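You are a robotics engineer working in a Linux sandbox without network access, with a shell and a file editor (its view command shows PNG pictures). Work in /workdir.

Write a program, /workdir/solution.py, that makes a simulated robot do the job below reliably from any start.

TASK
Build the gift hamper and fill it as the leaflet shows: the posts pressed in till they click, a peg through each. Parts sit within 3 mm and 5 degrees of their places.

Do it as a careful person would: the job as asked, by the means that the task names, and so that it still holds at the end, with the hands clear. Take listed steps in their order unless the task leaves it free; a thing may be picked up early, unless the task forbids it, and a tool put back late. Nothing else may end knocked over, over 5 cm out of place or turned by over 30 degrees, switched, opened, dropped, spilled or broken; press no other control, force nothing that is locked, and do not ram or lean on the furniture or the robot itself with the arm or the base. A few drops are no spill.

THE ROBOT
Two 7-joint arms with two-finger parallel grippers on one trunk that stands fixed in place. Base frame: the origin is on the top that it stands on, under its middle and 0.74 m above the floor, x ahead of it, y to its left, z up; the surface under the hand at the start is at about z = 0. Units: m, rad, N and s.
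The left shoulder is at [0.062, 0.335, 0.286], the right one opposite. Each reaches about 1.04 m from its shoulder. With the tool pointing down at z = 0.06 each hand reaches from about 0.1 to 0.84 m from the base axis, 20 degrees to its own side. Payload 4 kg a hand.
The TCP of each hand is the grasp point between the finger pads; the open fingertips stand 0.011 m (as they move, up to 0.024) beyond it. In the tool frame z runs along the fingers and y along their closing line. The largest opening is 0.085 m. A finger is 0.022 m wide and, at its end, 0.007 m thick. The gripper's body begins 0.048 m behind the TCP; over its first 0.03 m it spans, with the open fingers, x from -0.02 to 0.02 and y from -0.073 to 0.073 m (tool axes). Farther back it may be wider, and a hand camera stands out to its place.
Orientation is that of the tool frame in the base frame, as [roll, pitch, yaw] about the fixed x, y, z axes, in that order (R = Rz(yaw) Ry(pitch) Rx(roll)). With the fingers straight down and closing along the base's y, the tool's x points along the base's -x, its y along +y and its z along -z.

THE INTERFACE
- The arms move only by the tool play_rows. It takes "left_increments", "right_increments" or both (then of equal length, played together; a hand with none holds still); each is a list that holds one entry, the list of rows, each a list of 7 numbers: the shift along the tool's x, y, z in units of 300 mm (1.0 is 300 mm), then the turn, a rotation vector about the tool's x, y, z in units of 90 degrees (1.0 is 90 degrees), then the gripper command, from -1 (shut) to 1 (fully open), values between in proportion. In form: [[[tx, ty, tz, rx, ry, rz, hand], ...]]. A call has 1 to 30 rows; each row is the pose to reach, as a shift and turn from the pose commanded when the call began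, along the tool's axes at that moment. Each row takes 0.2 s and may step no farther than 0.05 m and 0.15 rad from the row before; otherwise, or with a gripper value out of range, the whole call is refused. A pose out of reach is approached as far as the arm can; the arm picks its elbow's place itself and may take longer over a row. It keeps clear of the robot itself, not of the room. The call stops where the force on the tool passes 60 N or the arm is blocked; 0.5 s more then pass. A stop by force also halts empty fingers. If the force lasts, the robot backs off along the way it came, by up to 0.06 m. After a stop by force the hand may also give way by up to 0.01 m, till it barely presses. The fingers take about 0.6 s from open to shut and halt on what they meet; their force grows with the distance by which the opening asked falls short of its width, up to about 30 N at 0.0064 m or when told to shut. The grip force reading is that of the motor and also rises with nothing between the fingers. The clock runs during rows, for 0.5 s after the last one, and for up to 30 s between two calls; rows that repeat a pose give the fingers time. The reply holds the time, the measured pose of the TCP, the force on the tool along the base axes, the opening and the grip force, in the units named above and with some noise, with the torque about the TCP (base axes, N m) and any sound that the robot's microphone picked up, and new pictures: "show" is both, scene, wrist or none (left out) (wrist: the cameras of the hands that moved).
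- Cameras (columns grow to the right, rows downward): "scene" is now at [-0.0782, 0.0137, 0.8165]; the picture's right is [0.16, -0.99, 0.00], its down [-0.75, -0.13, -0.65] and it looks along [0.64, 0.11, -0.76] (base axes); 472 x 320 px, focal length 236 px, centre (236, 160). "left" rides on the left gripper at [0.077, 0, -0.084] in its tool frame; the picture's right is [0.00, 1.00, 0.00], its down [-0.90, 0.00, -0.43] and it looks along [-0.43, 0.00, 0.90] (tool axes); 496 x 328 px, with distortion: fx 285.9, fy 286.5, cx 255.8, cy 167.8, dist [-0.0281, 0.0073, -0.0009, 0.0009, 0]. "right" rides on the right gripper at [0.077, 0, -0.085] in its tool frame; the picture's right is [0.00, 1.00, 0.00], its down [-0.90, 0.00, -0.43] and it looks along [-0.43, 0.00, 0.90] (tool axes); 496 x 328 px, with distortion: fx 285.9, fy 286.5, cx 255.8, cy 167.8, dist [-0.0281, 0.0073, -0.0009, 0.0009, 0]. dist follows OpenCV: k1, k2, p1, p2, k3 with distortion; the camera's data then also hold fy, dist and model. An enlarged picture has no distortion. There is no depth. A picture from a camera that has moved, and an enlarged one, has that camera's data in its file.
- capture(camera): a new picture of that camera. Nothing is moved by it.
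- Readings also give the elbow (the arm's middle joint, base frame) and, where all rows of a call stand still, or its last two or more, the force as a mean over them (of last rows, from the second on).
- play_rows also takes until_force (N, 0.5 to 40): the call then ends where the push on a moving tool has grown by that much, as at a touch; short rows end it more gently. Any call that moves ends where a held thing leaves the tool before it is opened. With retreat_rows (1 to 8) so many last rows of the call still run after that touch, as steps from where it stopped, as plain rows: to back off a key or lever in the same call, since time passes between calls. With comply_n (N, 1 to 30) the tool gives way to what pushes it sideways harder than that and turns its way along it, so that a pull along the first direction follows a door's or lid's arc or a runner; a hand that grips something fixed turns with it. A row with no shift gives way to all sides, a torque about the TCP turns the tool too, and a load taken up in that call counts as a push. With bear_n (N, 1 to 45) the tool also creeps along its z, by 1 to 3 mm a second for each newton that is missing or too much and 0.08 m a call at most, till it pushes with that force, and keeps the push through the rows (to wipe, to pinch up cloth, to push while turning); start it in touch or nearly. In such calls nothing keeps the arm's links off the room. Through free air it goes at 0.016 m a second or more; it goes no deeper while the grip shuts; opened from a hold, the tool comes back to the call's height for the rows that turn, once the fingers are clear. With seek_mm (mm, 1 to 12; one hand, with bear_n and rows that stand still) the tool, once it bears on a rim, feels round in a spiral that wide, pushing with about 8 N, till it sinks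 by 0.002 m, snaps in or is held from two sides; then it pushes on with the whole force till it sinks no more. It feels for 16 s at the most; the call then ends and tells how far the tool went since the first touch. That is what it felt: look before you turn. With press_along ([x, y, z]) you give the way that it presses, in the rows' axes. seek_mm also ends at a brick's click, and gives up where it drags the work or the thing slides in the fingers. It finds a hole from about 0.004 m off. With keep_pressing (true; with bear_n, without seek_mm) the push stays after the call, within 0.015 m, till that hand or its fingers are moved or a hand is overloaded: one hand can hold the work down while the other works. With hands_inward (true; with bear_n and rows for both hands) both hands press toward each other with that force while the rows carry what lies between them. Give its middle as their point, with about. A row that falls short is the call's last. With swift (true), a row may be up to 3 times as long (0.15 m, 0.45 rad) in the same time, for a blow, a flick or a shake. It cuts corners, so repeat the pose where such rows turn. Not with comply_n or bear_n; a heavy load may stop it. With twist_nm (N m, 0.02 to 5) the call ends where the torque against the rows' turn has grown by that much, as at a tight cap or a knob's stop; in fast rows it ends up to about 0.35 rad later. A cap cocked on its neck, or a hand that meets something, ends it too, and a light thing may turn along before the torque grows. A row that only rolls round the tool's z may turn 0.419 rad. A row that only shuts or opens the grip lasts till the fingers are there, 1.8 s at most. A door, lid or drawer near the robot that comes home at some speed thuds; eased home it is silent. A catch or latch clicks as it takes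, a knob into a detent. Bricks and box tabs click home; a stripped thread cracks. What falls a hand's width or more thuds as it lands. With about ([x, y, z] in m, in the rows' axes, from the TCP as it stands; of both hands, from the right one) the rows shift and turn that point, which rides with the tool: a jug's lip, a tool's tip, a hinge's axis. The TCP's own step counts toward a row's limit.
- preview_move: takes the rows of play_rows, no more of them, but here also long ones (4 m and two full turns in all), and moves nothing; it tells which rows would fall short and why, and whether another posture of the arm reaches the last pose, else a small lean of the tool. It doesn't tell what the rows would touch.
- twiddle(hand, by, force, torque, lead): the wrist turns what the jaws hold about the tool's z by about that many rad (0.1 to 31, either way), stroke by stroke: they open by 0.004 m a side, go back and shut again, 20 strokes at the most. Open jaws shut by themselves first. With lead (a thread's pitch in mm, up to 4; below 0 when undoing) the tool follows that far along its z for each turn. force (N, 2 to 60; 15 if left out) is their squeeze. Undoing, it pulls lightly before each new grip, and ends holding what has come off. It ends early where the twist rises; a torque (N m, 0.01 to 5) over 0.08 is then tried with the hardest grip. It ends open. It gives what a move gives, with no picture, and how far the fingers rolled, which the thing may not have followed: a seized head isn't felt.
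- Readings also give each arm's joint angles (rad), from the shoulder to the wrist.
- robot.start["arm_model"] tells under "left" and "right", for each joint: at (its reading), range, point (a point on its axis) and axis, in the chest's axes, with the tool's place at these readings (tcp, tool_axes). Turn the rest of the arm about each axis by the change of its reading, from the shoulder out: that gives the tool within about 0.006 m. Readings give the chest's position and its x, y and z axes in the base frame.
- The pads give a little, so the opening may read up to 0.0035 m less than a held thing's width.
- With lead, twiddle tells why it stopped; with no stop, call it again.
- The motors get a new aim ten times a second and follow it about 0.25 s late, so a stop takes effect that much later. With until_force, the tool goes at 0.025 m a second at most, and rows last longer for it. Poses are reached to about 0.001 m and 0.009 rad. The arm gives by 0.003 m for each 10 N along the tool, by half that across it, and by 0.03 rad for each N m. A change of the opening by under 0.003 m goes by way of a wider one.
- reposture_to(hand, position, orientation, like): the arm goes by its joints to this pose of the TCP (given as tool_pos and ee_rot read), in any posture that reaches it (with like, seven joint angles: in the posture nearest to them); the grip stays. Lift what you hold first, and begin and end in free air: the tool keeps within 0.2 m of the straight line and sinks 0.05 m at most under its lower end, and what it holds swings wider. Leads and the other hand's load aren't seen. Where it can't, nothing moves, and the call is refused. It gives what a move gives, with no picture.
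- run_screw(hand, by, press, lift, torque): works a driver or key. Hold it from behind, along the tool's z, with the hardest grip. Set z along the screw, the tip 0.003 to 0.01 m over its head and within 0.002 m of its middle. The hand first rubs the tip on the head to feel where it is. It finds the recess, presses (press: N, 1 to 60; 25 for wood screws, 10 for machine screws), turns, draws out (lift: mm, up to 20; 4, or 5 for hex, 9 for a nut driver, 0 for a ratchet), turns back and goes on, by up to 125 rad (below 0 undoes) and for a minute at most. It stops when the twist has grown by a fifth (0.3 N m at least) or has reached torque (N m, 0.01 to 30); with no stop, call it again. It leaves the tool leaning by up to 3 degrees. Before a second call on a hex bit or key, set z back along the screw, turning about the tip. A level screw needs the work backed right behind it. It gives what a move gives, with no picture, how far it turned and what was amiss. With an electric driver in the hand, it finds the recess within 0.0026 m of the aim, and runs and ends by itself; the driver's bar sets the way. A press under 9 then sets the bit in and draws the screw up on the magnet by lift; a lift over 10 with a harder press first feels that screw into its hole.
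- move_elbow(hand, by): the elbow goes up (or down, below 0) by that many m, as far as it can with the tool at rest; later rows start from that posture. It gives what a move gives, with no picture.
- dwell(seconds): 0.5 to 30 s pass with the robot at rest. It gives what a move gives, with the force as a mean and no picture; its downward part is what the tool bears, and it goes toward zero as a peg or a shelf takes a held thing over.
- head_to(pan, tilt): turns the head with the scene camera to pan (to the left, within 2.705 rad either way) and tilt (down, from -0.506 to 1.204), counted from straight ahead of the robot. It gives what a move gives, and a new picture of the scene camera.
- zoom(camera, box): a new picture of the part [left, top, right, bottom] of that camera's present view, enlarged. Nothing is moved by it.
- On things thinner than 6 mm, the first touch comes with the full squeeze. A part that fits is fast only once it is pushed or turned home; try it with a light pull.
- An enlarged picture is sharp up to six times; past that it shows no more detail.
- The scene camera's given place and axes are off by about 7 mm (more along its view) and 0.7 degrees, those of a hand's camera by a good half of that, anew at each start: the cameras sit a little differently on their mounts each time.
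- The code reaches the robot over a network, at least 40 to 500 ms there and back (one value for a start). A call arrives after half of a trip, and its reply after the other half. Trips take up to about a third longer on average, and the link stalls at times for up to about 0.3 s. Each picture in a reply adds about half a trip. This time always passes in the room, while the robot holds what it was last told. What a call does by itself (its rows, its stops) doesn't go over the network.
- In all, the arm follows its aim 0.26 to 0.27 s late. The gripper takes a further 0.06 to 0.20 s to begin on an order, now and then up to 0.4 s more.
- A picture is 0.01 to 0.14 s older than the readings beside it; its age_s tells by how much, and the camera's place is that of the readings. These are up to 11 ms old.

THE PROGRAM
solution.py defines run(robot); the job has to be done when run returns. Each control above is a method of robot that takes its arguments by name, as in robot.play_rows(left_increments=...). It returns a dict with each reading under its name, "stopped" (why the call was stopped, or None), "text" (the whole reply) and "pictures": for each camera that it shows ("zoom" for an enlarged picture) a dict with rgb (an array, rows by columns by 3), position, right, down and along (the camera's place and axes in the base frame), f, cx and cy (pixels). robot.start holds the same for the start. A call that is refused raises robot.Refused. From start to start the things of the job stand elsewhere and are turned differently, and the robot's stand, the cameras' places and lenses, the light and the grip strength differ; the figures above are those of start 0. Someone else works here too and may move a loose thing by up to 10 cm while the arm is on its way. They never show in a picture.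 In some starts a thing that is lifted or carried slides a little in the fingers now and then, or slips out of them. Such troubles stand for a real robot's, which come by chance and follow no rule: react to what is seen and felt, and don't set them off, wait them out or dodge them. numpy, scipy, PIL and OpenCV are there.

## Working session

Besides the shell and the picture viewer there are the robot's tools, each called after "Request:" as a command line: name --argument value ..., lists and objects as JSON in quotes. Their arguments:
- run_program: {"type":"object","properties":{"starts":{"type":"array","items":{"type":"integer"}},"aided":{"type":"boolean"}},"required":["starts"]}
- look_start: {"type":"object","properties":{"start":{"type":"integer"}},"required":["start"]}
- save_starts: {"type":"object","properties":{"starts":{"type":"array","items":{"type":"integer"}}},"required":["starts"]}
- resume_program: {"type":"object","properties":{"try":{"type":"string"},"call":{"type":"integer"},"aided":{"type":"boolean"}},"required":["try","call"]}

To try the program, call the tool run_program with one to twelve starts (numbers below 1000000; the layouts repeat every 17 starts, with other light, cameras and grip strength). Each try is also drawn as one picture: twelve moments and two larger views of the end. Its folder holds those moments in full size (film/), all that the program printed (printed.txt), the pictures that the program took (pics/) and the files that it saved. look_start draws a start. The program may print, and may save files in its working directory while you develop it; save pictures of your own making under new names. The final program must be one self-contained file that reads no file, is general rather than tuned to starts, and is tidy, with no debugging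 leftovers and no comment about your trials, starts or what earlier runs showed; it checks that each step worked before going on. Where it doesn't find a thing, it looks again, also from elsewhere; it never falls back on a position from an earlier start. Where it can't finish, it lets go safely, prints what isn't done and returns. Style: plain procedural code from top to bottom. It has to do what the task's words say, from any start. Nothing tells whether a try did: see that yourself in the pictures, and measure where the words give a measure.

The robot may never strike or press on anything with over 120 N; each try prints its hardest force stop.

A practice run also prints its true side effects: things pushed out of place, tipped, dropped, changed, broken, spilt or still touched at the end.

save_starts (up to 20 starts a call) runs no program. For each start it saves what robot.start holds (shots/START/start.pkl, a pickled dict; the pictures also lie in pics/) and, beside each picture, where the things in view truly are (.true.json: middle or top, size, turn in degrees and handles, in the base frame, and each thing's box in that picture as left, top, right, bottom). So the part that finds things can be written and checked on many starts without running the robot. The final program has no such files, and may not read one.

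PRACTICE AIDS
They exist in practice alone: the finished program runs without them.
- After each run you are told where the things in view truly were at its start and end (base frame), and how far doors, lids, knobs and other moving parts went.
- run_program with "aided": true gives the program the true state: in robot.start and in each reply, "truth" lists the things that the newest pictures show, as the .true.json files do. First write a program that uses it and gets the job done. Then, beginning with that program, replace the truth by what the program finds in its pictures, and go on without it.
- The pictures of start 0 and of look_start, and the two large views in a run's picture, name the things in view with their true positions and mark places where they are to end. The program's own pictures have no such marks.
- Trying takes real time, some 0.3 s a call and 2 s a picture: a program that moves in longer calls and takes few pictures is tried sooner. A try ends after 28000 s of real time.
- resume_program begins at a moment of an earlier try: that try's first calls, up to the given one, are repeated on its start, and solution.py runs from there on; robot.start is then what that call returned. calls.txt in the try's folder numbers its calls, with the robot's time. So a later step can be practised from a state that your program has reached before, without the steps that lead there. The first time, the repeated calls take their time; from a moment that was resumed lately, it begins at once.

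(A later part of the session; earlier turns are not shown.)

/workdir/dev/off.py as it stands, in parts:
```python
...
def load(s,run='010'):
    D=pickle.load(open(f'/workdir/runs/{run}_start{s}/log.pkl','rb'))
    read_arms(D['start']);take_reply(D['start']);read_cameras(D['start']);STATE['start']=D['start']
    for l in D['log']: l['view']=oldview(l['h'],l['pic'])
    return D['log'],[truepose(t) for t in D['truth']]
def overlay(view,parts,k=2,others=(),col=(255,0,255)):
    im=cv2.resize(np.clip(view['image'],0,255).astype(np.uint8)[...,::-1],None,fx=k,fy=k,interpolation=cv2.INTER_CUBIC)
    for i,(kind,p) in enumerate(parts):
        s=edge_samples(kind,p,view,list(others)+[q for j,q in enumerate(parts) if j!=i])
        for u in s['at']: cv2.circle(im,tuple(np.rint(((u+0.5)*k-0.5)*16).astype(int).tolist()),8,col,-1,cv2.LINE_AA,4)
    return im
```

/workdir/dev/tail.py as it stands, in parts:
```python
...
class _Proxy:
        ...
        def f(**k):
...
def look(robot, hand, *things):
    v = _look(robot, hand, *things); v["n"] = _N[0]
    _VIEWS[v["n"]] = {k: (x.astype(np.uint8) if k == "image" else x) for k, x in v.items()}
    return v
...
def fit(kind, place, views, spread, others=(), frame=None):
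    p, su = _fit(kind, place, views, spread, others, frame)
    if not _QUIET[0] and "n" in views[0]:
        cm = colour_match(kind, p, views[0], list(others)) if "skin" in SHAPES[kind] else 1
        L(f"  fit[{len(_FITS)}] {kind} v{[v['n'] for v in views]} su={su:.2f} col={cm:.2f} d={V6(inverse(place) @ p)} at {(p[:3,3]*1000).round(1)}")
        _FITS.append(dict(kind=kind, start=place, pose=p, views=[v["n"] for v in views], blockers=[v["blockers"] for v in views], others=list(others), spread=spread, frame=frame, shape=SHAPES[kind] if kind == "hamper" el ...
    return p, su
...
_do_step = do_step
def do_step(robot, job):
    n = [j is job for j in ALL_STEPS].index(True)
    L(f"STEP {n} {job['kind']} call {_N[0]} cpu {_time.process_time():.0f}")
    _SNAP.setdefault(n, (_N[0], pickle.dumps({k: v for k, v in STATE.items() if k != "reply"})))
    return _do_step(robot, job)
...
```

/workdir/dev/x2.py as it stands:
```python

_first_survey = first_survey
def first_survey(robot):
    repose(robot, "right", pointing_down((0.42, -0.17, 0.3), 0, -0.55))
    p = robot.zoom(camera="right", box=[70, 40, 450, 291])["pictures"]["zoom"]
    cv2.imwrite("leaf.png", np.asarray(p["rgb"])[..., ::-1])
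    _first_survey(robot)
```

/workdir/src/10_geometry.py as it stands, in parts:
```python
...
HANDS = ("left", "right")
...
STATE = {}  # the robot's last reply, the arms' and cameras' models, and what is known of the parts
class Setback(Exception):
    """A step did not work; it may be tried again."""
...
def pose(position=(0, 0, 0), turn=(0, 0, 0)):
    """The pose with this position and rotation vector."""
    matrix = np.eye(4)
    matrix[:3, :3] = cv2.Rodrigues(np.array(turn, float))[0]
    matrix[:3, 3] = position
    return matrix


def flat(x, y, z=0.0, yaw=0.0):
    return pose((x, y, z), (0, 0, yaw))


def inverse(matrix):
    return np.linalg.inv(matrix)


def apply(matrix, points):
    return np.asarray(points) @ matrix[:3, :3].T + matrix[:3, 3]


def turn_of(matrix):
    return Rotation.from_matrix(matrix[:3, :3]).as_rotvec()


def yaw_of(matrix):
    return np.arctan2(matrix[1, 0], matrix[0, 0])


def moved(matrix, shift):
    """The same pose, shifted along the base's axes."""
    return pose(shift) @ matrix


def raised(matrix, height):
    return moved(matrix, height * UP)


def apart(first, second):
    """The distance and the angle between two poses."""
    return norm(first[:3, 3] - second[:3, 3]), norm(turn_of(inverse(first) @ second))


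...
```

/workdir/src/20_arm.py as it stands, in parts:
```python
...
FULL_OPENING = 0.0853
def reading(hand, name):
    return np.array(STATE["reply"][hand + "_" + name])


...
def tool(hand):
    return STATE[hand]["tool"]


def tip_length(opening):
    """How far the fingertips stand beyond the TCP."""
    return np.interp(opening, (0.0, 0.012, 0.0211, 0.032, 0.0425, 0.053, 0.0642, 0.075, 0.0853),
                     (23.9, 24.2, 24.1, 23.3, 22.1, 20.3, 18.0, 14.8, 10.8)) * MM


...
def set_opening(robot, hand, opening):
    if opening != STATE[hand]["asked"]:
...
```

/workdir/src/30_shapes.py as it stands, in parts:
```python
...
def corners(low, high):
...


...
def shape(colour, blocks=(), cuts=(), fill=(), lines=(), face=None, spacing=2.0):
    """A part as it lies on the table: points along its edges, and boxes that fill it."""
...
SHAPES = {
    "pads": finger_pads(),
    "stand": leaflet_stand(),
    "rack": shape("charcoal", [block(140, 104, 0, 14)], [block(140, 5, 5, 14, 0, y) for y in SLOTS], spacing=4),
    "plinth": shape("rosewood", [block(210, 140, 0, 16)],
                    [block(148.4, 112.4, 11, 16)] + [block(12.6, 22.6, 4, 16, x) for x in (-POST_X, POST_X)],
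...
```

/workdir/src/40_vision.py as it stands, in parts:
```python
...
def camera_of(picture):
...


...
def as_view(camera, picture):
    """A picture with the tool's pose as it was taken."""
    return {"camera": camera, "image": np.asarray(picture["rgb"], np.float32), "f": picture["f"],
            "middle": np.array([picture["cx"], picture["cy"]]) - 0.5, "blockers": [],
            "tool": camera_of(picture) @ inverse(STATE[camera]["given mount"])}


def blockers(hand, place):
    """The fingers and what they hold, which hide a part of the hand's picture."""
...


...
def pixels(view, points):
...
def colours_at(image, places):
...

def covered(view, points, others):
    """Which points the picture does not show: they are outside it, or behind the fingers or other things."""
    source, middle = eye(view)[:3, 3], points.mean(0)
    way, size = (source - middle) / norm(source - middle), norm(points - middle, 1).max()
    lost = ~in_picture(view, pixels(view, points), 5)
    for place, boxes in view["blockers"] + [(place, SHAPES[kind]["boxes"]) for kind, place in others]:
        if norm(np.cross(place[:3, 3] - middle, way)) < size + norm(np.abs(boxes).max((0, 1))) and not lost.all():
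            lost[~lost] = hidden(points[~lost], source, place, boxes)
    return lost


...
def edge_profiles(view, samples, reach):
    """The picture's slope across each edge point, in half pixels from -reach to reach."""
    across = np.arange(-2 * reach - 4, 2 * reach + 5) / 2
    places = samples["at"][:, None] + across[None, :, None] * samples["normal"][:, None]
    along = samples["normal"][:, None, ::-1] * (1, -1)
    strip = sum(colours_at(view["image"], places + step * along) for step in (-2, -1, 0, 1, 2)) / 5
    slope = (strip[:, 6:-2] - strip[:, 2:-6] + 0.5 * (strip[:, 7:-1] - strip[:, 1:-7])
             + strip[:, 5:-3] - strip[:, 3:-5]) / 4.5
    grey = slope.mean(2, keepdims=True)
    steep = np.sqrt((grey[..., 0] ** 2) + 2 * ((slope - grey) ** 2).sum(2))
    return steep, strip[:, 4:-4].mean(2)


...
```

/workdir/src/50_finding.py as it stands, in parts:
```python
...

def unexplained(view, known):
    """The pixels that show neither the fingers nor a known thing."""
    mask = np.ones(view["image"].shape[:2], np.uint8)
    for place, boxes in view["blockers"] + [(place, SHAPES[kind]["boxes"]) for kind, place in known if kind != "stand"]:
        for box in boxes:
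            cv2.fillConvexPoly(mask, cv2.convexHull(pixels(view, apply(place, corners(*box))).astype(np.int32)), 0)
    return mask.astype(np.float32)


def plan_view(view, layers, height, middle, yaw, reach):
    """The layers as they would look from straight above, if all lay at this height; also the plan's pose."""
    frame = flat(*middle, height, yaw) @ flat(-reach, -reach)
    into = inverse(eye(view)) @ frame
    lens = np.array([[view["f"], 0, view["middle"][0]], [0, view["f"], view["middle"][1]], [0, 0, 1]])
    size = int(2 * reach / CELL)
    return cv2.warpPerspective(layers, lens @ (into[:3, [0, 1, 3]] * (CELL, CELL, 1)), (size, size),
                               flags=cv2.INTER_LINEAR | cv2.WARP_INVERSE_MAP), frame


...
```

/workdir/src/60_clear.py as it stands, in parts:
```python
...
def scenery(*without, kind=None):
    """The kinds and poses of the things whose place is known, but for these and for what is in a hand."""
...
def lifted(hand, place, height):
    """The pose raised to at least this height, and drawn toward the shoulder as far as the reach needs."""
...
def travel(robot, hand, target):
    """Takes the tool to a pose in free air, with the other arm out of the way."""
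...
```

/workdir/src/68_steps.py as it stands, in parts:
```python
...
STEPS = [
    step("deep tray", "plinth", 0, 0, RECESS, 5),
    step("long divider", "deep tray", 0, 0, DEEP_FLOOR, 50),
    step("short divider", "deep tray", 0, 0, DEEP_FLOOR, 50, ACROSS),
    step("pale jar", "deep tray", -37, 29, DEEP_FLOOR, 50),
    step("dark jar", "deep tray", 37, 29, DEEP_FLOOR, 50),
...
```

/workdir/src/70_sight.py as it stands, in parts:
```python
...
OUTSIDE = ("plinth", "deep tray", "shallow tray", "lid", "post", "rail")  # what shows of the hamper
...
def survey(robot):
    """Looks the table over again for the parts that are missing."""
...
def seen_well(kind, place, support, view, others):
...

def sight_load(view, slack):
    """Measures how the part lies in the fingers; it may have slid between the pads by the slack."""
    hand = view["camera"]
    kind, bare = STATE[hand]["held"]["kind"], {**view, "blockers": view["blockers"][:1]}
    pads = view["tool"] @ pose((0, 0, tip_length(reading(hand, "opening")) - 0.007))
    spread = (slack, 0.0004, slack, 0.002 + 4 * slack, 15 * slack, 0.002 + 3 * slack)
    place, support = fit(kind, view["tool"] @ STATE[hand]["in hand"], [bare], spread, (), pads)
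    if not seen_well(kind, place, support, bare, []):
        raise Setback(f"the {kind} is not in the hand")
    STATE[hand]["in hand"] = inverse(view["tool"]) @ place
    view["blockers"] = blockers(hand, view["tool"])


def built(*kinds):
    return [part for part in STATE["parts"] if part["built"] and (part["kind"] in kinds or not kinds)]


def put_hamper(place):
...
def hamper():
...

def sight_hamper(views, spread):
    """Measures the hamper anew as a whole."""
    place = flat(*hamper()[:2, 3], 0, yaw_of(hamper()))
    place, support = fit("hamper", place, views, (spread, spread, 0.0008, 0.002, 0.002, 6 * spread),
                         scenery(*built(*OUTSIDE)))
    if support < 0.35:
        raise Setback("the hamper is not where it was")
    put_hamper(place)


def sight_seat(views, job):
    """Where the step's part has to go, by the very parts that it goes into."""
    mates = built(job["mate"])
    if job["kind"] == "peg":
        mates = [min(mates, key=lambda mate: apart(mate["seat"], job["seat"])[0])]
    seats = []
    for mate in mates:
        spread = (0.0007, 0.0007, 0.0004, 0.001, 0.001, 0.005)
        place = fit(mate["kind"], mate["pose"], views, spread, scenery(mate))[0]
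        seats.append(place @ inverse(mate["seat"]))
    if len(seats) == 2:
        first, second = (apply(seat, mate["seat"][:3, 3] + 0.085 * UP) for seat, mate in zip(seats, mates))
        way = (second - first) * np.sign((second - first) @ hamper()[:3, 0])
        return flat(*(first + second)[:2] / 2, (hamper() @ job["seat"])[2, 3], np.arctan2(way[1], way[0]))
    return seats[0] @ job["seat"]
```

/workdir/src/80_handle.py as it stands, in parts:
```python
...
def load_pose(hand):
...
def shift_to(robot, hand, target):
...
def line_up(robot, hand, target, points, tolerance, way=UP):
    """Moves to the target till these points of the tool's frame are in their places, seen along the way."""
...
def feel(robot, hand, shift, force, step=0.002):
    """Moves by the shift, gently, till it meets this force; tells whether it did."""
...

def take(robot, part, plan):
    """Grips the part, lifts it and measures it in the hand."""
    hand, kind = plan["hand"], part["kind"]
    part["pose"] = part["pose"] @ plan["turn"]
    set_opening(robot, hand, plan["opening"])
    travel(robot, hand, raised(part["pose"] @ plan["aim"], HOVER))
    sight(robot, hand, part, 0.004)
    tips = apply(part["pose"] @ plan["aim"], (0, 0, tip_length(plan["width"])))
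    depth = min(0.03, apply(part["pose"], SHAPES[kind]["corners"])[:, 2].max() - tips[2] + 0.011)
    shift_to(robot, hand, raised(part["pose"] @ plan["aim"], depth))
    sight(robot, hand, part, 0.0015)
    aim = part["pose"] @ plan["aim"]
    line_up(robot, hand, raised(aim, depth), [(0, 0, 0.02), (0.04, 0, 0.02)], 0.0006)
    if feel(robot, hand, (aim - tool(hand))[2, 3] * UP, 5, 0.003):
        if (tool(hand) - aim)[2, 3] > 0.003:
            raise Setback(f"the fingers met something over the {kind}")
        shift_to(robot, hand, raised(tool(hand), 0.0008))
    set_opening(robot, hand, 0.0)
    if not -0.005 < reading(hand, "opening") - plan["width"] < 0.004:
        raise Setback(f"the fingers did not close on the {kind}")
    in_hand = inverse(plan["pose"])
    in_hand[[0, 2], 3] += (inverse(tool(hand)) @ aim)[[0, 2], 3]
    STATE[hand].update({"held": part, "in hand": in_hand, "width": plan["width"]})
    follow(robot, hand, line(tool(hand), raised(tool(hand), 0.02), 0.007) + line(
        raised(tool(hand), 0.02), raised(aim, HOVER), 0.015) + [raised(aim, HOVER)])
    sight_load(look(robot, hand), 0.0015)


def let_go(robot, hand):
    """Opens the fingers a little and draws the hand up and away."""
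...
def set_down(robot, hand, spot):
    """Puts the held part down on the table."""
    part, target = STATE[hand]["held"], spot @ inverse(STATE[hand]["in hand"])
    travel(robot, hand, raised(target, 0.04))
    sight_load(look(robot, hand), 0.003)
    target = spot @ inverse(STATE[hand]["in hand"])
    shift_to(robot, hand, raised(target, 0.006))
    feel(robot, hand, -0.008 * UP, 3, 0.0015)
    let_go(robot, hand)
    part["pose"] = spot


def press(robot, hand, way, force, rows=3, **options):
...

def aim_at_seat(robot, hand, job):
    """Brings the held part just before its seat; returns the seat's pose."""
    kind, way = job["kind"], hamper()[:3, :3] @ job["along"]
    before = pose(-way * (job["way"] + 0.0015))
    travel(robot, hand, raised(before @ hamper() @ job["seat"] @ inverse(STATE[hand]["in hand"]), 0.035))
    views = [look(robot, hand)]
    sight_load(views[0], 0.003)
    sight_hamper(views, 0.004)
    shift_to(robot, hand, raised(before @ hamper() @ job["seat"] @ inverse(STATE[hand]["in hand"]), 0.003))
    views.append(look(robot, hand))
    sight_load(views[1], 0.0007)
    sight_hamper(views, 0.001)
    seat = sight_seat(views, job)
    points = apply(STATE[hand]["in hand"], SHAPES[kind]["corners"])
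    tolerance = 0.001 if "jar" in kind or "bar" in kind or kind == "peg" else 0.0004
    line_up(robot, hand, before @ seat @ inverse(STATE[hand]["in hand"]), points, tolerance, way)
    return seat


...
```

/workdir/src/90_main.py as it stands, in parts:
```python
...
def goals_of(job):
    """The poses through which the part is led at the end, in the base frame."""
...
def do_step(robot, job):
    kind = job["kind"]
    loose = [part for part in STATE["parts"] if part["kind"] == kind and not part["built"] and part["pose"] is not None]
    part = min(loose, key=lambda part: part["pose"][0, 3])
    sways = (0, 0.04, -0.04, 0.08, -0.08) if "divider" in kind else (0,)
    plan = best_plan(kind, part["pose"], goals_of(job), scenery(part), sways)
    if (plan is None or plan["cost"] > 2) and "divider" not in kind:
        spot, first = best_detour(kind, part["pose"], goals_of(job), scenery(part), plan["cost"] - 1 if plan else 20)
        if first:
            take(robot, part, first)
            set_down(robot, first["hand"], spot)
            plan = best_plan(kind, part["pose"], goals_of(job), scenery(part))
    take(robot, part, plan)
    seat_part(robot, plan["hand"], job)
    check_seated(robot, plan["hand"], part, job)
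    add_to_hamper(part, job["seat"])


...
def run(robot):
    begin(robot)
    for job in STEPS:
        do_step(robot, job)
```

```bash
cd /workdir && sed -n '/STEP 0/,/STEP 1/p' runs/013_start5/log.txt | grep -v "n=2 " | cut -c1-260; python3 - <<'E'
import pickle,numpy as np
exec(open('dev/off.py').read())
for r in ['013_start5','013_start6','013_start3','012_start0','012_start1','012_start2']:
    D=pickle.load(open(f'runs/{r}/log.pkl','rb'))
    for h in HANDS:
        d=inverse(D['state'][h]['given mount'])@D['state'][h]['mount']; print(r,h,(d[:3,3]*1000).round(1),(turn_of(d)*1000).round(1),end=' | ')
    print()
E
```

```text
STEP 0 deep tray call 12 cpu 28
 > take deep tray left cost=0.0 open=26 grasp=[  0.   -59.    63.05] [3141.6    0.     0. ]
   #13 t=55 l n=1  [581.  262.  338.3] F [0.2, 0.6, 0.2] T [0.04, -0.02, 0.01] o=25.7/0 j3=-0.07
   #14 t=59 l n=18  [575.9 337.3 125.3] F [-0.2, 0.8, 0.6] T [-0.02, -0.01, 0.01] o=26.1/0 j3=0.27
   #15 zoom left [0, 0, 462, 305]
  fit[0] deep tray v[15] su=0.93 col=0.94 d=[ 0.2   0.79 -0.  ] [-0.  -0.   1.9] at [517.9 339.6  -0. ]
   #16 t=61 l n=4  [577.2 339.9  92. ] F [0.0, -0.5, -0.8] T [0.01, 0.02, 0.02] o=26.1/0 j3=0.26
   #17 zoom left [0, 0, 496, 328]
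  fit[1] deep tray v[17] su=0.95 col=0.91 d=[ 0.    0.25 -0.  ] [-0.  -0.  -1.4] at [517.6 339.6  -0. ]
  lined up [0.07 0.57 0.55] [ 1.6 -2.  -1.8]
   #21 t=66 l n=10 {'until_force': 5} [575.6 340.1  62.6] F [-0.6, 0.3, 0.5] T [-0.03, -0.01, -0.03] o=26.1/0 j3=0.26
   #22 t=68 l n=1  [575.6 340.1  62.8] F [-0.9, -0.1, -0.1] T [0.11, -0.01, 0.06] o=6.0/21 j3=0.26
   #23 t=70 l n=7  [577.  340.1 123.3] F [-0.4, 0.2, -1.8] T [0.0, -0.14, -0.02] o=6.0/22 j3=0.28
   #24 zoom left [0, 0, 496, 328]
  fit[2] deep tray v[24] su=0.92 col=0.90 d=[ 0.74 -0.31 -1.02] [-5.7 -8.4  1.7] at [517.8 339.8  59.4]
 > seat_part deep tray
 > aim_at_seat deep tray
   #25 t=72 l n=10  [577.4 107.7 115. ] F [0.2, 0.2, -1.5] T [-0.03, -0.11, 0.01] o=6.0/22 j3=0.21
   #26 zoom left [0, 0, 496, 328]
  fit[3] deep tray v[26] su=0.93 col=0.89 d=[-0.01 -0.26  0.03] [-4.4  0.7 -0.1] at [518.9 118.4  51.9]
  fit[4] hamper v[26] su=0.86 col=1.00 d=[ 0.08  2.86 -0.03] [-0.   0.  -0.7] at [513.9 123.6  -0. ]
   #27 t=74 l n=4  [571.1 116.4  84.9] F [0.2, -0.3, -1.3] T [0.03, -0.09, 0.0] o=6.0/22 j3=0.20
   #28 zoom left [0, 0, 496, 328]
  fit[5] deep tray v[28] su=0.94 col=0.89 d=[ 0.   -0.04  0.01] [-0.5  0.1 -0. ] at [512.6 127.   21.6]
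  fit[6] hamper v[26, 28] su=0.59 col=1.00 d=[ 0.    0.03 -0.04] [-0.   0.  -0.5] at [513.8 123.6  -0. ]
  fit[7] plinth v[26, 28] su=0.60 col=0.72 d=[ 0.  0. -0.] [ 0.  -0.  -0.2] at [513.8 123.6  -0. ]
  lined up [ 0.   -0.17 -0.69] [-2.   0.7 -0.1]
 > slide_in deep tray
   #32 t=79 l n=6 {'until_force': 3} [570.8 114.   76.2] F [-0.6, 0.3, 0.3] T [-0.01, 0.04, -0.02] o=6.0/21 j3=0.20 stopped in row 6 (left hand): UF
   #33 t=80 l n=3 {'until_force': 9} [571.5 113.6  74.2] F [1.7, 0.1, 2.6] T [0.04, 0.23, -0.02] o=6.0/22 j3=0.20
 > let_go
   #34 t=82 l n=1  [571.4 113.8  74.4] F [0.3, 0.7, -0.2] T [0.03, -0.01, 0.02] o=10.1/0 j3=0.20
   #35 t=84 l n=5  [568.6 113.8 133.7] F [-0.5, 0.5, -0.1] T [0.02, 0.02, -0.01] o=10.1/0 j3=0.21
 > check_seated deep tray deep tray
   #36 zoom left [0, 0, 496, 328]
  fit[8] hamper v[36] su=0.87 col=1.00 d=[ 0.77 -1.59  0.17] [0.1 0.  1.4] at [515.5 124.    0.2]
  fit[9] deep tray v[36] su=0.72 col=0.92 d=[ 0.04  2.07 -1.46] [-14.5  -6.   -6.3] at [513.5 124.5   9.7]
STEP 1 long divider call 36 cpu 28
013_start5 left [-0.1  3.1  1.5] [ 4.9 10.1 -1.6] | 013_start5 right [ 0.4 -7.   5.9] [-1.2 -2.6 -1.4] | 
013_start6 left [-0.6 -4.  -5.4] [ 3.6 -0.7 -4.2] | 013_start6 right [ 1.4 -0.2  3. ] [ 4.7 -3.6 -4. ] | 
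013_start3 left [-0.9 -6.6 -4.4] [ 5.   5.9 -3.3] | 013_start3 right [-0.5  2.6  5.6] [11.  -7.6  5. ] | 
012_start0 left [4.  3.1 4.2] [-4.3  2.9 -1.1] | 012_start0 right [-4.8 -1.9  6.6] [-4.5  4.2 -5.1] | 
012_start1 left [ 0.1 -4.5  1. ] [-0.1 -2.8 -8.4] | 012_start1 right [ 0.7  0.4 -0.5] [-5.5 -6.1 -0.3] | 
012_start2 left [ 1.  -2.  -4.2] [ 3.9 -8.2 12. ] | 012_start2 right [-0.6  0.4  9.9] [3.9 9.2 7.5] | 
```

```bash
cd /workdir && cat > dev/show.py <<'E'
# usage: show.py run out k fit[:viewindex] ...
exec(open('/workdir/dev/off.py').read())
run,k=sys.argv[1],float(sys.argv[2]);D=pickle.load(open(f'/workdir/runs/{run}/log.pkl','rb'));STATE.update(D['state'])
ims=[]
for a in sys.argv[3:]:
    if a[0]=='v':
        v=D['views'][int(a[1:])];ims.append(cv2.resize(v['image'][...,::-1],None,fx=k,fy=k,interpolation=cv2.INTER_CUBIC));continue
    n,_,j=a.partition(':');j=int(j or 0);f=D['fits'][int(n)]
    v={**D['views'][f['views'][j]],'blockers':f['blockers'][j]};v['image']=v['image'].astype(np.float32)
    if f['shape'] is not None: SHAPES['hamper']=f['shape']
    ims.append(overlay(v,[(f['kind'],f['pose'])],k,f['others']))
c=2 if len(ims)>1 and k>1 else min(3,len(ims))
while len(ims)%c: ims.append(ims[0]*0)
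ims=[cv2.resize(i,ims[0].shape[1::-1]) for i in ims]
cv2.imwrite('/workdir/pics/a.png',np.vstack([np.hstack(ims[i:i+c]) for i in range(0,len(ims),c)]))
E
python3 dev/show.py 013_start5 1.5 6:0 6:1 9 14
```

```text
(no output)
```

View /workdir/pics/a.png

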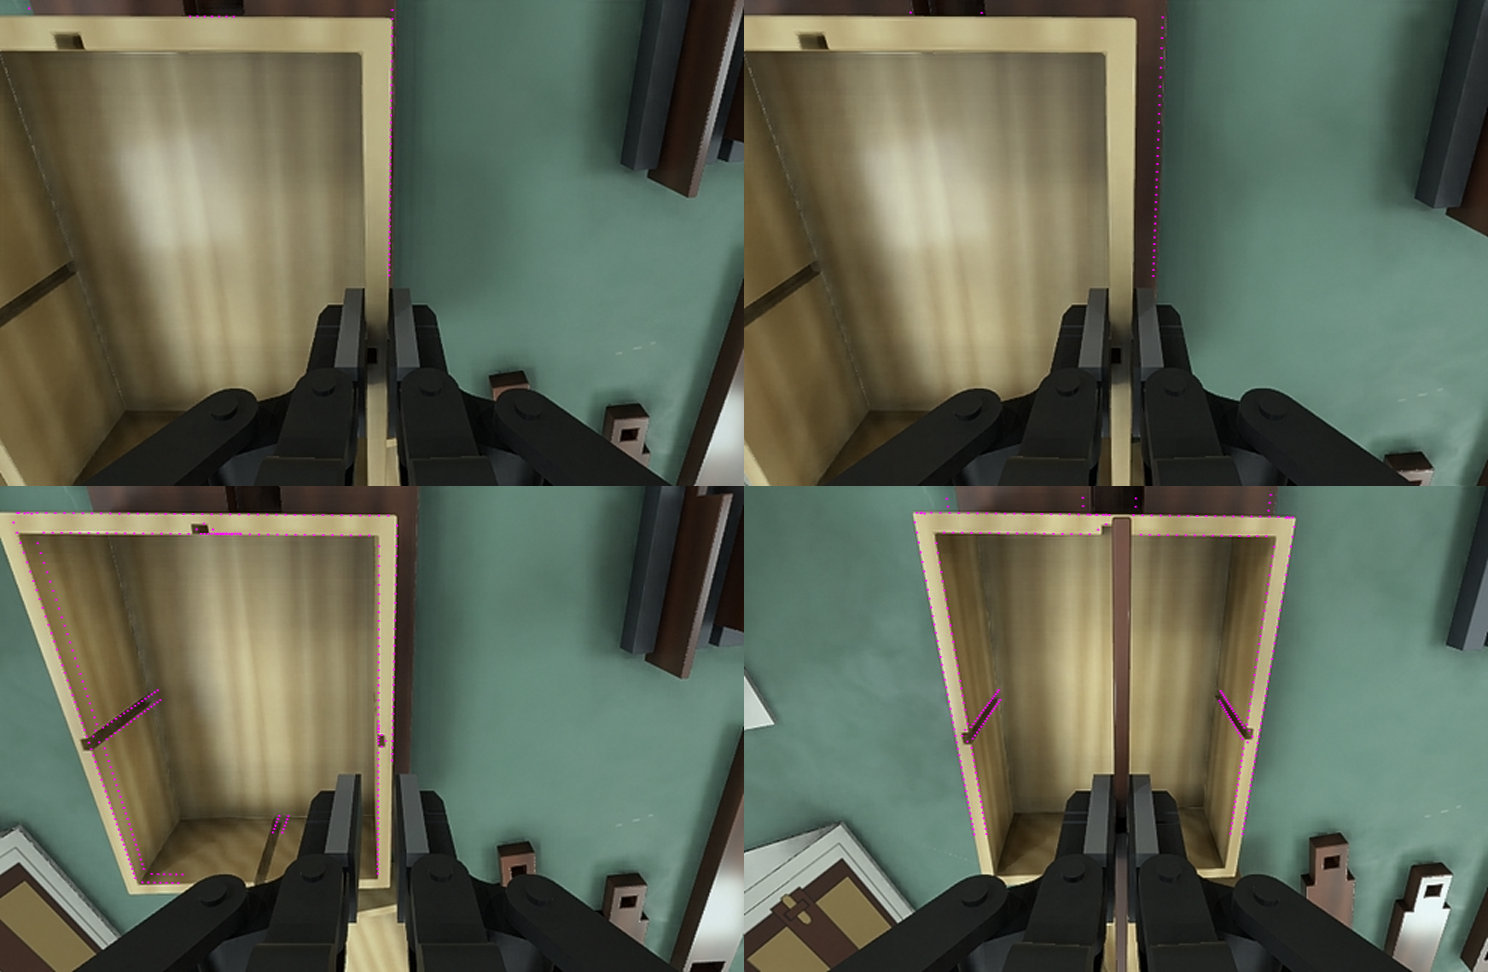

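```bash
cd /workdir && python3 - <<'E'
def sub(f,a,b):
    s=open(f).read(); assert a in s,(f,a); open(f,'w').write(s.replace(a,b))
V='src/40_vision.py'
sub(V,'''    return {"camera": camera, "image": np.asarray(picture["rgb"], np.float32), "f": picture["f"],
            "middle": np.array([picture["cx"], picture["cy"]]) - 0.5, "blockers": [],
            "tool": camera_of(picture) @ inverse(STATE[camera]["given mount"])}
''','''    return {"camera": camera, "image": np.asarray(picture["rgb"], np.float32), "f": picture["f"],
            "middle": np.array([picture["cx"], picture["cy"]]) - 0.5, "blockers": [], "clear": None,
            "tool": camera_of(picture) @ inverse(STATE[camera]["given mount"])}
''')
sub(V,'''def covered(view, points, others):''','''def unexplained(view, known):
    """The pixels that show neither the hand, nor its load, nor one of these things."""
    mask = np.ones(view["image"].shape[:2], np.uint8)
    for place, boxes in view["blockers"] + [(place, SHAPES[kind]["boxes"]) for kind, place in known if kind != "stand"]:
        for box in boxes:
            cv2.fillConvexPoly(mask, cv2.convexHull(pixels(view, apply(place, corners(*box))).astype(np.int32)), 0)
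    return mask.astype(np.float32)


def covered(view, points, others):''')
sub(V,'''    return steep, strip[:, 4:-4].mean(2)
''','''    if view["clear"] is not None:
        steep *= colours_at(view["clear"], places[:, 4:-4])
    return steep, strip[:, 4:-4].mean(2)
''')
s=open('src/50_finding.py').read(); i=s.index('def unexplained'); j=s.index('def plan_view'); open('src/50_finding.py','w').write(s[:i]+s[j:])

S='src/70_sight.py'
s=open(S).read(); i=s.index('def sight_load'); j=s.index('def built(')
s=s[:i]+'''def sight_load(robot, hand):
    """Measures how the part lies in the fingers; returns the picture, with the part masked."""
    view, kind = look(robot, hand), STATE[hand]["held"]["kind"]
    bare, before = {**view, "blockers": view["blockers"][:1]}, view["tool"] @ STATE[hand]["in hand"]
    pads = view["tool"] @ pose((0, 0, tip_length(reading(hand, "opening")) - 0.007))
    place, support = fit(kind, before, [bare], (0.0007, 0.0004, 0.0004, 0.004, 0.005, 0.004), (), pads)
    for slide in (0.002, 0.006):
        pitch = 0.005 if "divider" in kind or "jar" in kind else 15 * slide
        slid, better = fit(kind, before, [bare], (slide, 0.0004, slide, 4 * slide, pitch, 2 * slide), (), pads)
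        if better > support + 0.07:
            place, support = slid, better
    if not seen_well(kind, place, support, bare, []):
        raise Setback(f"the {kind} is not in the hand as it should be")
    STATE[hand]["in hand"] = inverse(view["tool"]) @ place
    view["blockers"] = blockers(hand, view["tool"])
    view["clear"] = cv2.erode(unexplained(view, []), np.ones((7, 7)))
    return view


'''+s[j:]
i=s.index('def sight_hamper'); j=s.index('def sight_seat')
s=s[:i]+'''def sight_hamper(views, spread, others=()):
    """Measures the hamper anew as a whole."""
    place = flat(*hamper()[:2, 3], 0, yaw_of(hamper()))
    place, support = fit("hamper", place, views, (spread, spread, 0.0005, 0.002, 0.002, 6 * spread),
                         scenery(*built(*OUTSIDE)) + list(others))
    if support < 0.5:
        raise Setback("the hamper is not where it was")
    put_hamper(place)


def overview(robot, hand, target):
    """A picture of the hamper from over a pose of the hand, with the fingers open."""
    travel(robot, hand, lifted(hand, target @ pose((0.025, 0, 0)), max(target[2, 3] + 0.1, 0.2)))
    set_opening(robot, hand, FULL_OPENING)
    return look(robot, hand, ("hamper", hamper()), ("hamper", raised(hamper(), 0.06)))


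'''+s[j:]
open(S,'w').write(s)

H='src/80_handle.py'
sub(H,'''    sight_load(look(robot, hand), 0.0015)
''','''    sight_load(robot, hand)
''')
sub(H,'''    sight_load(look(robot, hand), 0.003)
''','''    sight_load(robot, hand)
''')
s=open(H).read(); i=s.index('def aim_at_seat')
s=s[:i]+'''def aim_at_seat(robot, hand, job, views):
    """Brings the held part just before its seat; returns the seat's pose."""
    kind, way = job["kind"], hamper()[:3, :3] @ job["along"]
    before = pose(-way * (job["way"] + 0.0015))
    for height in (0.035, 0.003):
        target = raised(before @ hamper() @ job["seat"] @ inverse(STATE[hand]["in hand"]), height)
        (travel if height > 0.01 else shift_to)(robot, hand, target)
        views = views + [sight_load(robot, hand)]
    sight_hamper(views, 0.001)
    seat = sight_seat(views, job)
    points = apply(STATE[hand]["in hand"], SHAPES[kind]["corners"])
    tolerance = 0.001 if "jar" in kind or "bar" in kind or kind == "peg" else 0.0004
    line_up(robot, hand, before @ seat @ inverse(STATE[hand]["in hand"]), points, tolerance, way)
    return seat


def slide_in(robot, hand, job, seat, seek):
    """Pushes the held part to its seat; tells whether it got there."""
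    way = hamper()[:3, :3] @ job["along"]

    def left():
        return (seat - load_pose(hand))[:3, 3] @ way - job["drop"]

    entered = job["way"] - job["drop"] - 0.0015
    feel(robot, hand, way * (left() - entered + 0.002), 3, 0.001)
    if left() > entered and seek:
        press(robot, hand, way, 8, seek_mm=2)
    for _ in range(3):
        if left() > entered:
            return False
        feel(robot, hand, way * (left() + (0 if job["drop"] else 0.0015)), 6)
        if left() < 0.0015 or job["kind"] == "post" and left() < 0.005:
            return True
    return False


def seat_part(robot, hand, job, views):
    """Brings the held part into its seat and lets go."""
    way = hamper()[:3, :3] @ job["along"]
    for attempt in range(5):
        seat = aim_at_seat(robot, hand, job, views)
        start = tool(hand)
        if slide_in(robot, hand, job, seat, attempt > 1):
            break
        if "divider" in job["kind"] and apart(start, tool(hand))[0] > 0.01:
            break
        shift_to(robot, hand, moved(tool(hand), way * ((start - tool(hand))[:3, 3] @ way - 0.005)))
    else:
        raise Setback(f"the {job['kind']} did not go in")
    if job["kind"] == "post":
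        press(robot, hand, way, 20, 8)
        press(robot, hand, way, 30, 8)
        press(robot, hand, way, 40, 8)
    part = STATE[hand]["held"]
    let_go(robot, hand)
    part["pose"] = seat


def check_seated(robot, hand, part, job, target):
    """Looks whether the part sits in its place."""
    view = overview(robot, hand, target)
    sight_hamper([view], 0.002)
    seat = hamper() @ job["seat"]
    place, support = fit(part["kind"], seat, [view], (0.001, 0.001, 0.0005, 0.005, 0.005, 0.01), scenery(part))
    place, support = fit(part["kind"], seat, [view], (0.002, 0.002, 0.003, 0.03, 0.03, 0.02), scenery(part))
    return place, support, inverse(seat) @ place
'''
open(H,'w').write(s)
M='src/90_main.py'
sub(M,'''    take(robot, part, plan)
    seat_part(robot, plan["hand"], job)
    check_seated(robot, plan["hand"], part, job)
''','''    hand, target = plan["hand"], goals_of(job)[0] @ plan["pose"]
    views = [overview(robot, hand, target)]
    sight_hamper(views, 0.003)
    take(robot, part, plan)
    seat_part(robot, hand, job, views)
    check_seated(robot, hand, part, job, target)
''')
sub(M,'''    loose = [part for part in STATE["parts"] if part["kind"] == kind and not part["built"] and part["pose"] is not None]
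    part = min(loose, key=lambda part: part["pose"][0, 3])
''','''    if not loose(kind):
        survey(robot)
    if not loose(kind):
        raise Setback(f"no {kind} was found")
    part = min(loose(kind), key=lambda part: part["pose"][0, 3])
''')
sub(M,'''def do_step(''','''def loose(kind):
    return [part for part in STATE["parts"] if part["kind"] == kind and not part["built"] and part["pose"] is not None]


def do_step(''')
sub(M,'''    for job in STEPS:
        do_step(robot, job)
''','''    for job in STEPS:
        for attempt in range(3):
            try:
                do_step(robot, job)
                break
            except Setback as setback:
                if any(STATE[hand]["held"] for hand in HANDS):
                    raise
''')
sub('dev/tail.py','''_VIEWS[v["n"]] = {k: (x.astype(np.uint8) if k == "image" else x) for k, x in v.items()}''','''_VIEWS[v["n"]] = {k: (x.astype(np.uint8) if k == "image" else x) for k, x in v.items()}''')
E
./mk.sh dev/tail.py dev/x2.py; python3 - <<'E'
exec(open('/workdir/dev/off.py').read())
D=pickle.load(open('runs/013_start5/log.pkl','rb'));STATE.update(D['state'])
f=D['fits'][9];v={**D['views'][36],'clear':None};v['image']=v['image'].astype(np.float32)
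for sp in [(0.001, 0.001, 0.0005, 0.005, 0.005, 0.01),(0.002, 0.002, 0.003, 0.03, 0.03, 0.02)]:
    p,su=fit('deep tray',f['start'],[v],sp,f['others']);d=inverse(f['start'])@p;print(su,d[:3,3]*1000,turn_of(d)*1000)
E
```

```text
0.72414184 [-0.29838875  2.16861865 -1.29802023] [-11.3043228   -0.38438357  -5.25876733]
0.93477553 [0.09701601 3.85404013 3.74284236] [15.1410534  -8.39484679 -6.3150466 ]
```

Request:
run_program --starts '[3,5,6]'

```text
start 3: the program ran to its end; ended at 216 s after 132 calls; force stops 0; side effects: hamper jar3 is still touched; picture: runs/014_start3/film.png
truly, at the start (base frame, m): hamper plinth middle [0.537, 0.115, 0.008], turned 91.0 degrees; deep hamper tray middle [0.468, 0.321, 0.03], turned 15.0 degrees; shallow hamper tray middle [0.499, -0.097, 0.021], turned 80.0 degrees; long notched divider middle [0.703, 0.174, 0.02], turned 101.0 degrees; short notched divider middle [0.728, 0.179, 0.02], turned 101.0 degrees; plain divider middle [0.779, 0.188, 0.018], turned 101.0 degrees; plain divider middle [0.754, 0.183, 0.018], turned 101.0 degrees; small dark honey jar middle [0.407, 0.482, 0.021], turned -35.0 degrees; small dark honey jar middle [0.547, 0.489, 0.021], turned -150.0 degrees; small pale honey jar middle [0.611, 0.273, 0.021], turned 146.0 degrees; small pale honey jar middle [0.463, 0.569, 0.021], turned -143.0 degrees; red tea bar middle [0.725, 0.36, 0.012], turned 158.0 degrees; green tea bar middle [0.642, 0.467, 0.012], turned 7.0 degrees; blue tea bar middle [0.723, 0.513, 0.012], turned -160.0 degrees; hamper lid middle [0.493, -0.319, 0.014], turned 108.0 degrees; bamboo peg middle [0.669, -0.362, 0.005], turned 102.0 degrees
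truly, at the end (base frame, m): hamper plinth middle [0.538, 0.115, 0.008], turned 92.0 degrees; deep hamper tray middle [0.538, 0.116, 0.041], turned 92.0 degrees; shallow hamper tray middle [0.499, -0.097, 0.021], turned 80.0 degrees; long notched divider middle [0.538, 0.116, 0.035], turned 92.0 degrees; short notched divider middle [0.538, 0.116, 0.035], turned 2.0 degrees; plain divider middle [0.779, 0.188, 0.018], turned 101.0 degrees; plain divider middle [0.754, 0.183, 0.018], turned 101.0 degrees; small dark honey jar middle [0.407, 0.482, 0.021], turned -35.0 degrees; small dark honey jar middle [0.547, 0.489, 0.021], turned -150.0 degrees; small pale honey jar middle [0.611, 0.273, 0.021], turned 146.0 degrees; small pale honey jar middle [0.51, 0.08, 0.128], turned -51.0 degrees; red tea bar middle [0.725, 0.36, 0.012], turned 158.0 degrees; green tea bar middle [0.642, 0.467, 0.012], turned 7.0 degrees; blue tea bar middle [0.723, 0.513, 0.012], turned -160.0 degrees; hamper lid middle [0.493, -0.319, 0.014], turned 108.0 degrees; bamboo peg middle [0.669, -0.362, 0.005], turned 102.0 degrees
t in the hand as it should be")
<run_path>.Setback: the pale jar is not in the hand as it should be

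start 5: the program ran to its end; ended at 1017 s after 656 calls; force stops 0; side effects: none; picture: runs/014_start5/film.png
truly, at the start (base frame, m): hamper plinth middle [0.516, 0.124, 0.008], turned 79.0 degrees; deep hamper tray middle [0.518, 0.34, 0.03], turned 90.0 degrees; shallow hamper tray middle [0.516, -0.094, 0.021], turned 96.0 degrees; long notched divider middle [0.715, 0.178, 0.02], turned 85.0 degrees; short notched divider middle [0.741, 0.176, 0.02], turned 85.0 degrees; plain divider middle [0.793, 0.171, 0.018], turned 85.0 degrees; plain divider middle [0.767, 0.173, 0.018], turned 85.0 degrees; small dark honey jar middle [0.766, 0.462, 0.021], turned 170.0 degrees; small dark honey jar middle [0.635, 0.295, 0.021], turned 57.0 degrees; small pale honey jar middle [0.797, 0.345, 0.021], turned -142.0 degrees; small pale honey jar middle [0.659, 0.372, 0.021], turned 100.0 degrees; red tea bar middle [0.7, 0.511, 0.012], turned 178.0 degrees; green tea bar middle [0.44, 0.501, 0.012], turned -179.0 degrees; blue tea bar middle [0.574, 0.529, 0.012], turned -23.0 degrees; hamper lid middle [0.528, -0.29, 0.014], turned -89.0 degrees; bamboo peg middle [0.782, -0.273, 0.005], turned 114.0 degrees
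truly, at the end (base frame, m): hamper plinth middle [0.516, 0.123, 0.008], turned 80.0 degrees; deep hamper tray middle [0.515, 0.124, 0.041], turned 80.0 degrees; shallow hamper tray middle [0.514, 0.123, 0.086], turned -100.0 degrees; long notched divider middle [0.515, 0.124, 0.035], turned 80.0 degrees; short notched divider middle [0.515, 0.124, 0.035], turned -10.0 degrees; plain divider middle [0.519, 0.149, 0.087], turned 170.0 degrees; plain divider middle [0.51, 0.098, 0.087], turned 170.0 degrees; small dark honey jar middle [0.537, 0.081, 0.041], turned -178.0 degrees; small dark honey jar middle [0.493, 0.165, 0.041], turned 136.0 degrees; small pale honey jar middle [0.549, 0.156, 0.041], turned -153.0 degrees; small pale honey jar middle [0.479, 0.092, 0.041], turned 179.0 degrees; red tea bar middle [0.505, 0.074, 0.086], turned -100.0 degrees; green tea bar middle [0.514, 0.123, 0.086], turned -100.0 degrees; blue tea bar middle [0.525, 0.172, 0.086], turned -101.0 degrees; hamper lid middle [0.515, 0.124, 0.114], turned -100.0 degrees; bamboo peg middle [0.532, 0.211, 0.175], turned 80.0 degrees

start 6: the program ran to its end; ended at 249 s after 119 calls; force stops 0; side effects: hamper jar2 is still touched; picture: runs/014_start6/film.png
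truly, at the start (base frame, m): hamper plinth middle [0.567, 0.132, 0.008], turned 92.0 degrees; deep hamper tray middle [0.489, 0.345, 0.03], turned 89.0 degrees; shallow hamper tray middle [0.513, -0.081, 0.021], turned 97.0 degrees; long notched divider middle [0.692, 0.164, 0.02], turned 80.0 degrees; short notched divider middle [0.717, 0.16, 0.02], turned 80.0 degrees; plain divider middle [0.768, 0.15, 0.018], turned 80.0 degrees; plain divider middle [0.743, 0.155, 0.018], turned 80.0 degrees; small dark honey jar middle [0.435, 0.166, 0.021], turned 76.0 degrees; small dark honey jar middle [0.788, 0.481, 0.021], turned -59.0 degrees; small pale honey jar middle [0.67, 0.319, 0.021], turned 14.0 degrees; small pale honey jar middle [0.746, 0.372, 0.021], turned -106.0 degrees; red tea bar middle [0.688, 0.556, 0.012], turned 174.0 degrees; green tea bar middle [0.491, 0.546, 0.012], turned -157.0 degrees; blue tea bar middle [0.656, 0.428, 0.012], turned 168.0 degrees; hamper lid middle [0.497, -0.291, 0.014], turned 98.0 degrees; bamboo peg middle [0.629, -0.248, 0.005], turned 51.0 degrees
truly, at the end (base frame, m): hamper plinth middle [0.567, 0.132, 0.008], turned 92.0 degrees; deep hamper tray middle [0.568, 0.132, 0.041], turned 92.0 degrees; shallow hamper tray middle [0.513, -0.081, 0.021], turned 97.0 degrees; long notched divider middle [0.568, 0.131, 0.035], turned 92.0 degrees; short notched divider middle [0.568, 0.131, 0.035], turned -178.0 degrees; plain divider middle [0.769, 0.15, 0.018], turned 80.0 degrees; plain divider middle [0.743, 0.155, 0.018], turned 80.0 degrees; small dark honey jar middle [0.435, 0.166, 0.021], turned 76.0 degrees; small dark honey jar middle [0.788, 0.481, 0.021], turned -59.0 degrees; small pale honey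 jar middle [0.54, 0.093, 0.128], turned 105.0 degrees; small pale honey jar middle [0.746, 0.372, 0.021], turned -106.0 degrees; red tea bar middle [0.688, 0.556, 0.012], turned 174.0 degrees; green tea bar middle [0.491, 0.546, 0.012], turned -157.0 degrees; blue tea bar middle [0.656, 0.428, 0.012], turned 168.0 degrees; hamper lid middle [0.497, -0.291, 0.014], turned 98.0 degrees; bamboo peg middle [0.629, -0.248, 0.005], turned 51.0 degrees
t in the hand as it should be")
<run_path>.Setback: the pale jar is not in the hand as it should be
```

```bash
cd /workdir; for s in 3 6; do echo == $s; awk '/STEP 3 /{f=1} f' runs/014_start$s/log.txt | grep -v "n=2 " | grep -v "^  File\|^    [a-z~ ]\|Traceback" | cut -c1-200 | tail -22; done
```

```text
== 3
   #124 zoom left [120, 106, 390, 284]
  fit[61] pale jar v[124] su=0.76 col=0.99 d=[ 0.17 -0.36 -0.  ] [-0.  0. -0.] at [463.5 568.1  -0. ]
  lined up [ 0.25 -0.44  0.19] [-1.6 -5.   7.2]
   #127 t=207 l n=7 {'until_force': 5} [462.4 567.7  55.4] F [-0.2, -0.7, 0.0] T [0.02, 0.01, -0.02] o=54.3/0 j3=-0.45
   #128 t=209 l n=1  [462.9 567.9  55.8] F [0.0, 0.7, 0.9] T [0.03, -0.03, -0.02] o=39.7/23 j3=-0.45
   #129 t=211 l n=7  [464.9 568.3 114.4] F [-0.4, 0.2, -1.6] T [-0.01, 0.01, -0.01] o=39.7/23 j3=-0.50
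   #130 zoom left [0, 0, 496, 328]
  fit[62] pale jar v[130] su=0.77 col=0.99 d=[-0.03 -0.16 -0.09] [-0.2  0.   0. ] at [465.4 567.9  58.7]
  fit[63] pale jar v[130] su=0.81 col=0.99 d=[-0.02  0.6  -0.79] [-0.5  0.5 -0. ] at [465.4 568.7  58. ]
  fit[64] pale jar v[130] su=0.77 col=0.99 d=[-0.11  0.9  -1.08] [-0.1  3.3 -0. ] at [465.3 569.   57.7]
 > seat_part pale jar
 > aim_at_seat pale jar
   #131 t=215 l n=19  [509.9  79.5 162.8] F [0.6, 0.0, -2.1] T [-0.01, -0.01, -0.04] o=39.7/23 j3=-0.10
   #132 zoom left [0, 0, 496, 328]
  fit[65] pale jar v[132] su=0.83 col=0.09 d=[-0.03  0.27 -0.07] [-1.7 -0.  -0. ] at [510.6  80.1 106.9]
  fit[66] pale jar v[132] su=0.66 col=0.08 d=[ 0.    2.74 -2.18] [-1.9  0.2 -0. ] at [508.1  80.1 104.8]
  fit[67] pale jar v[132] su=0.78 col=0.07 d=[-0.13  5.4  -4.83] [-0.9  4.5 -0. ] at [505.5  79.9 102.2]
 ! SETBACK in aim_at_seat the pale jar is not in the hand as it should be
 ! SETBACK in seat_part the pale jar is not in the hand as it should be
<run_path>.Setback: the pale jar is not in the hand as it should be

END call 132 cpu 34.236995893
== 6
   #110 zoom left [124, 104, 390, 280]
  fit[61] pale jar v[110] su=0.79 col=0.99 d=[ 0.13 -0.08  0.  ] [ 0.  0. -0.] at [670.  318.8   0. ]
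  lined up [ 0.47 -0.53  0.09] [0.6 0.  0.2]
   #114 t=239 l n=7 {'until_force': 5} [669.5 318.6  53.5] F [0.3, -0.6, -0.2] T [0.02, 0.03, -0.03] o=54.2/0 j3=-0.41
   #115 t=241 l n=1  [669.4 318.4  54.5] F [-0.2, 0.4, 1.0] T [-0.01, 0.03, 0.01] o=39.7/33 j3=-0.41
   #116 t=243 l n=7  [669.6 319.3 113.3] F [-0.4, -0.8, 0.0] T [0.0, 0.01, -0.01] o=39.7/32 j3=-0.43
   #117 zoom left [0, 0, 496, 328]
  fit[62] pale jar v[117] su=0.73 col=0.99 d=[-0.   -0.06 -0.08] [-0.3 -0.1  0. ] at [669.8 319.5  58. ]
  fit[63] pale jar v[117] su=0.80 col=0.99 d=[ 0.01  0.31 -0.46] [ 0.  -0.5  0. ] at [669.8 319.9  57.6]
  fit[64] pale jar v[117] su=0.80 col=0.99 d=[ 0.05  0.51 -0.67] [ 0.2 -1.3 -0. ] at [669.8 320.1  57.4]
 > seat_part pale jar
 > aim_at_seat pale jar
   #118 t=248 l n=18  [540.8  92.9 161.6] F [-0.5, -0.1, -1.6] T [-0.01, -0.04, -0.01] o=39.7/32 j3=-0.05
   #119 zoom left [0, 0, 496, 328]
  fit[65] pale jar v[119] su=0.84 col=0.01 d=[-0.    0.33 -0.08] [-1.7  0.   0. ] at [540.3  93.3 106.5]
  fit[66] pale jar v[119] su=0.66 col=0.01 d=[ 0.07  3.5  -2.63] [-2.1  1.2 -0. ] at [537.1  93.2 103.9]
  fit[67] pale jar v[119] su=0.82 col=0.01 d=[ 0.06  5.68 -5.19] [-0.7 -2.6  0. ] at [534.9  93.2 101.4]
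 ! SETBACK in aim_at_seat the pale jar is not in the hand as it should be
 ! SETBACK in seat_part the pale jar is not in the hand as it should be
<run_path>.Setback: the pale jar is not in the hand as it should be

END call 119 cpu 34.187839288
```

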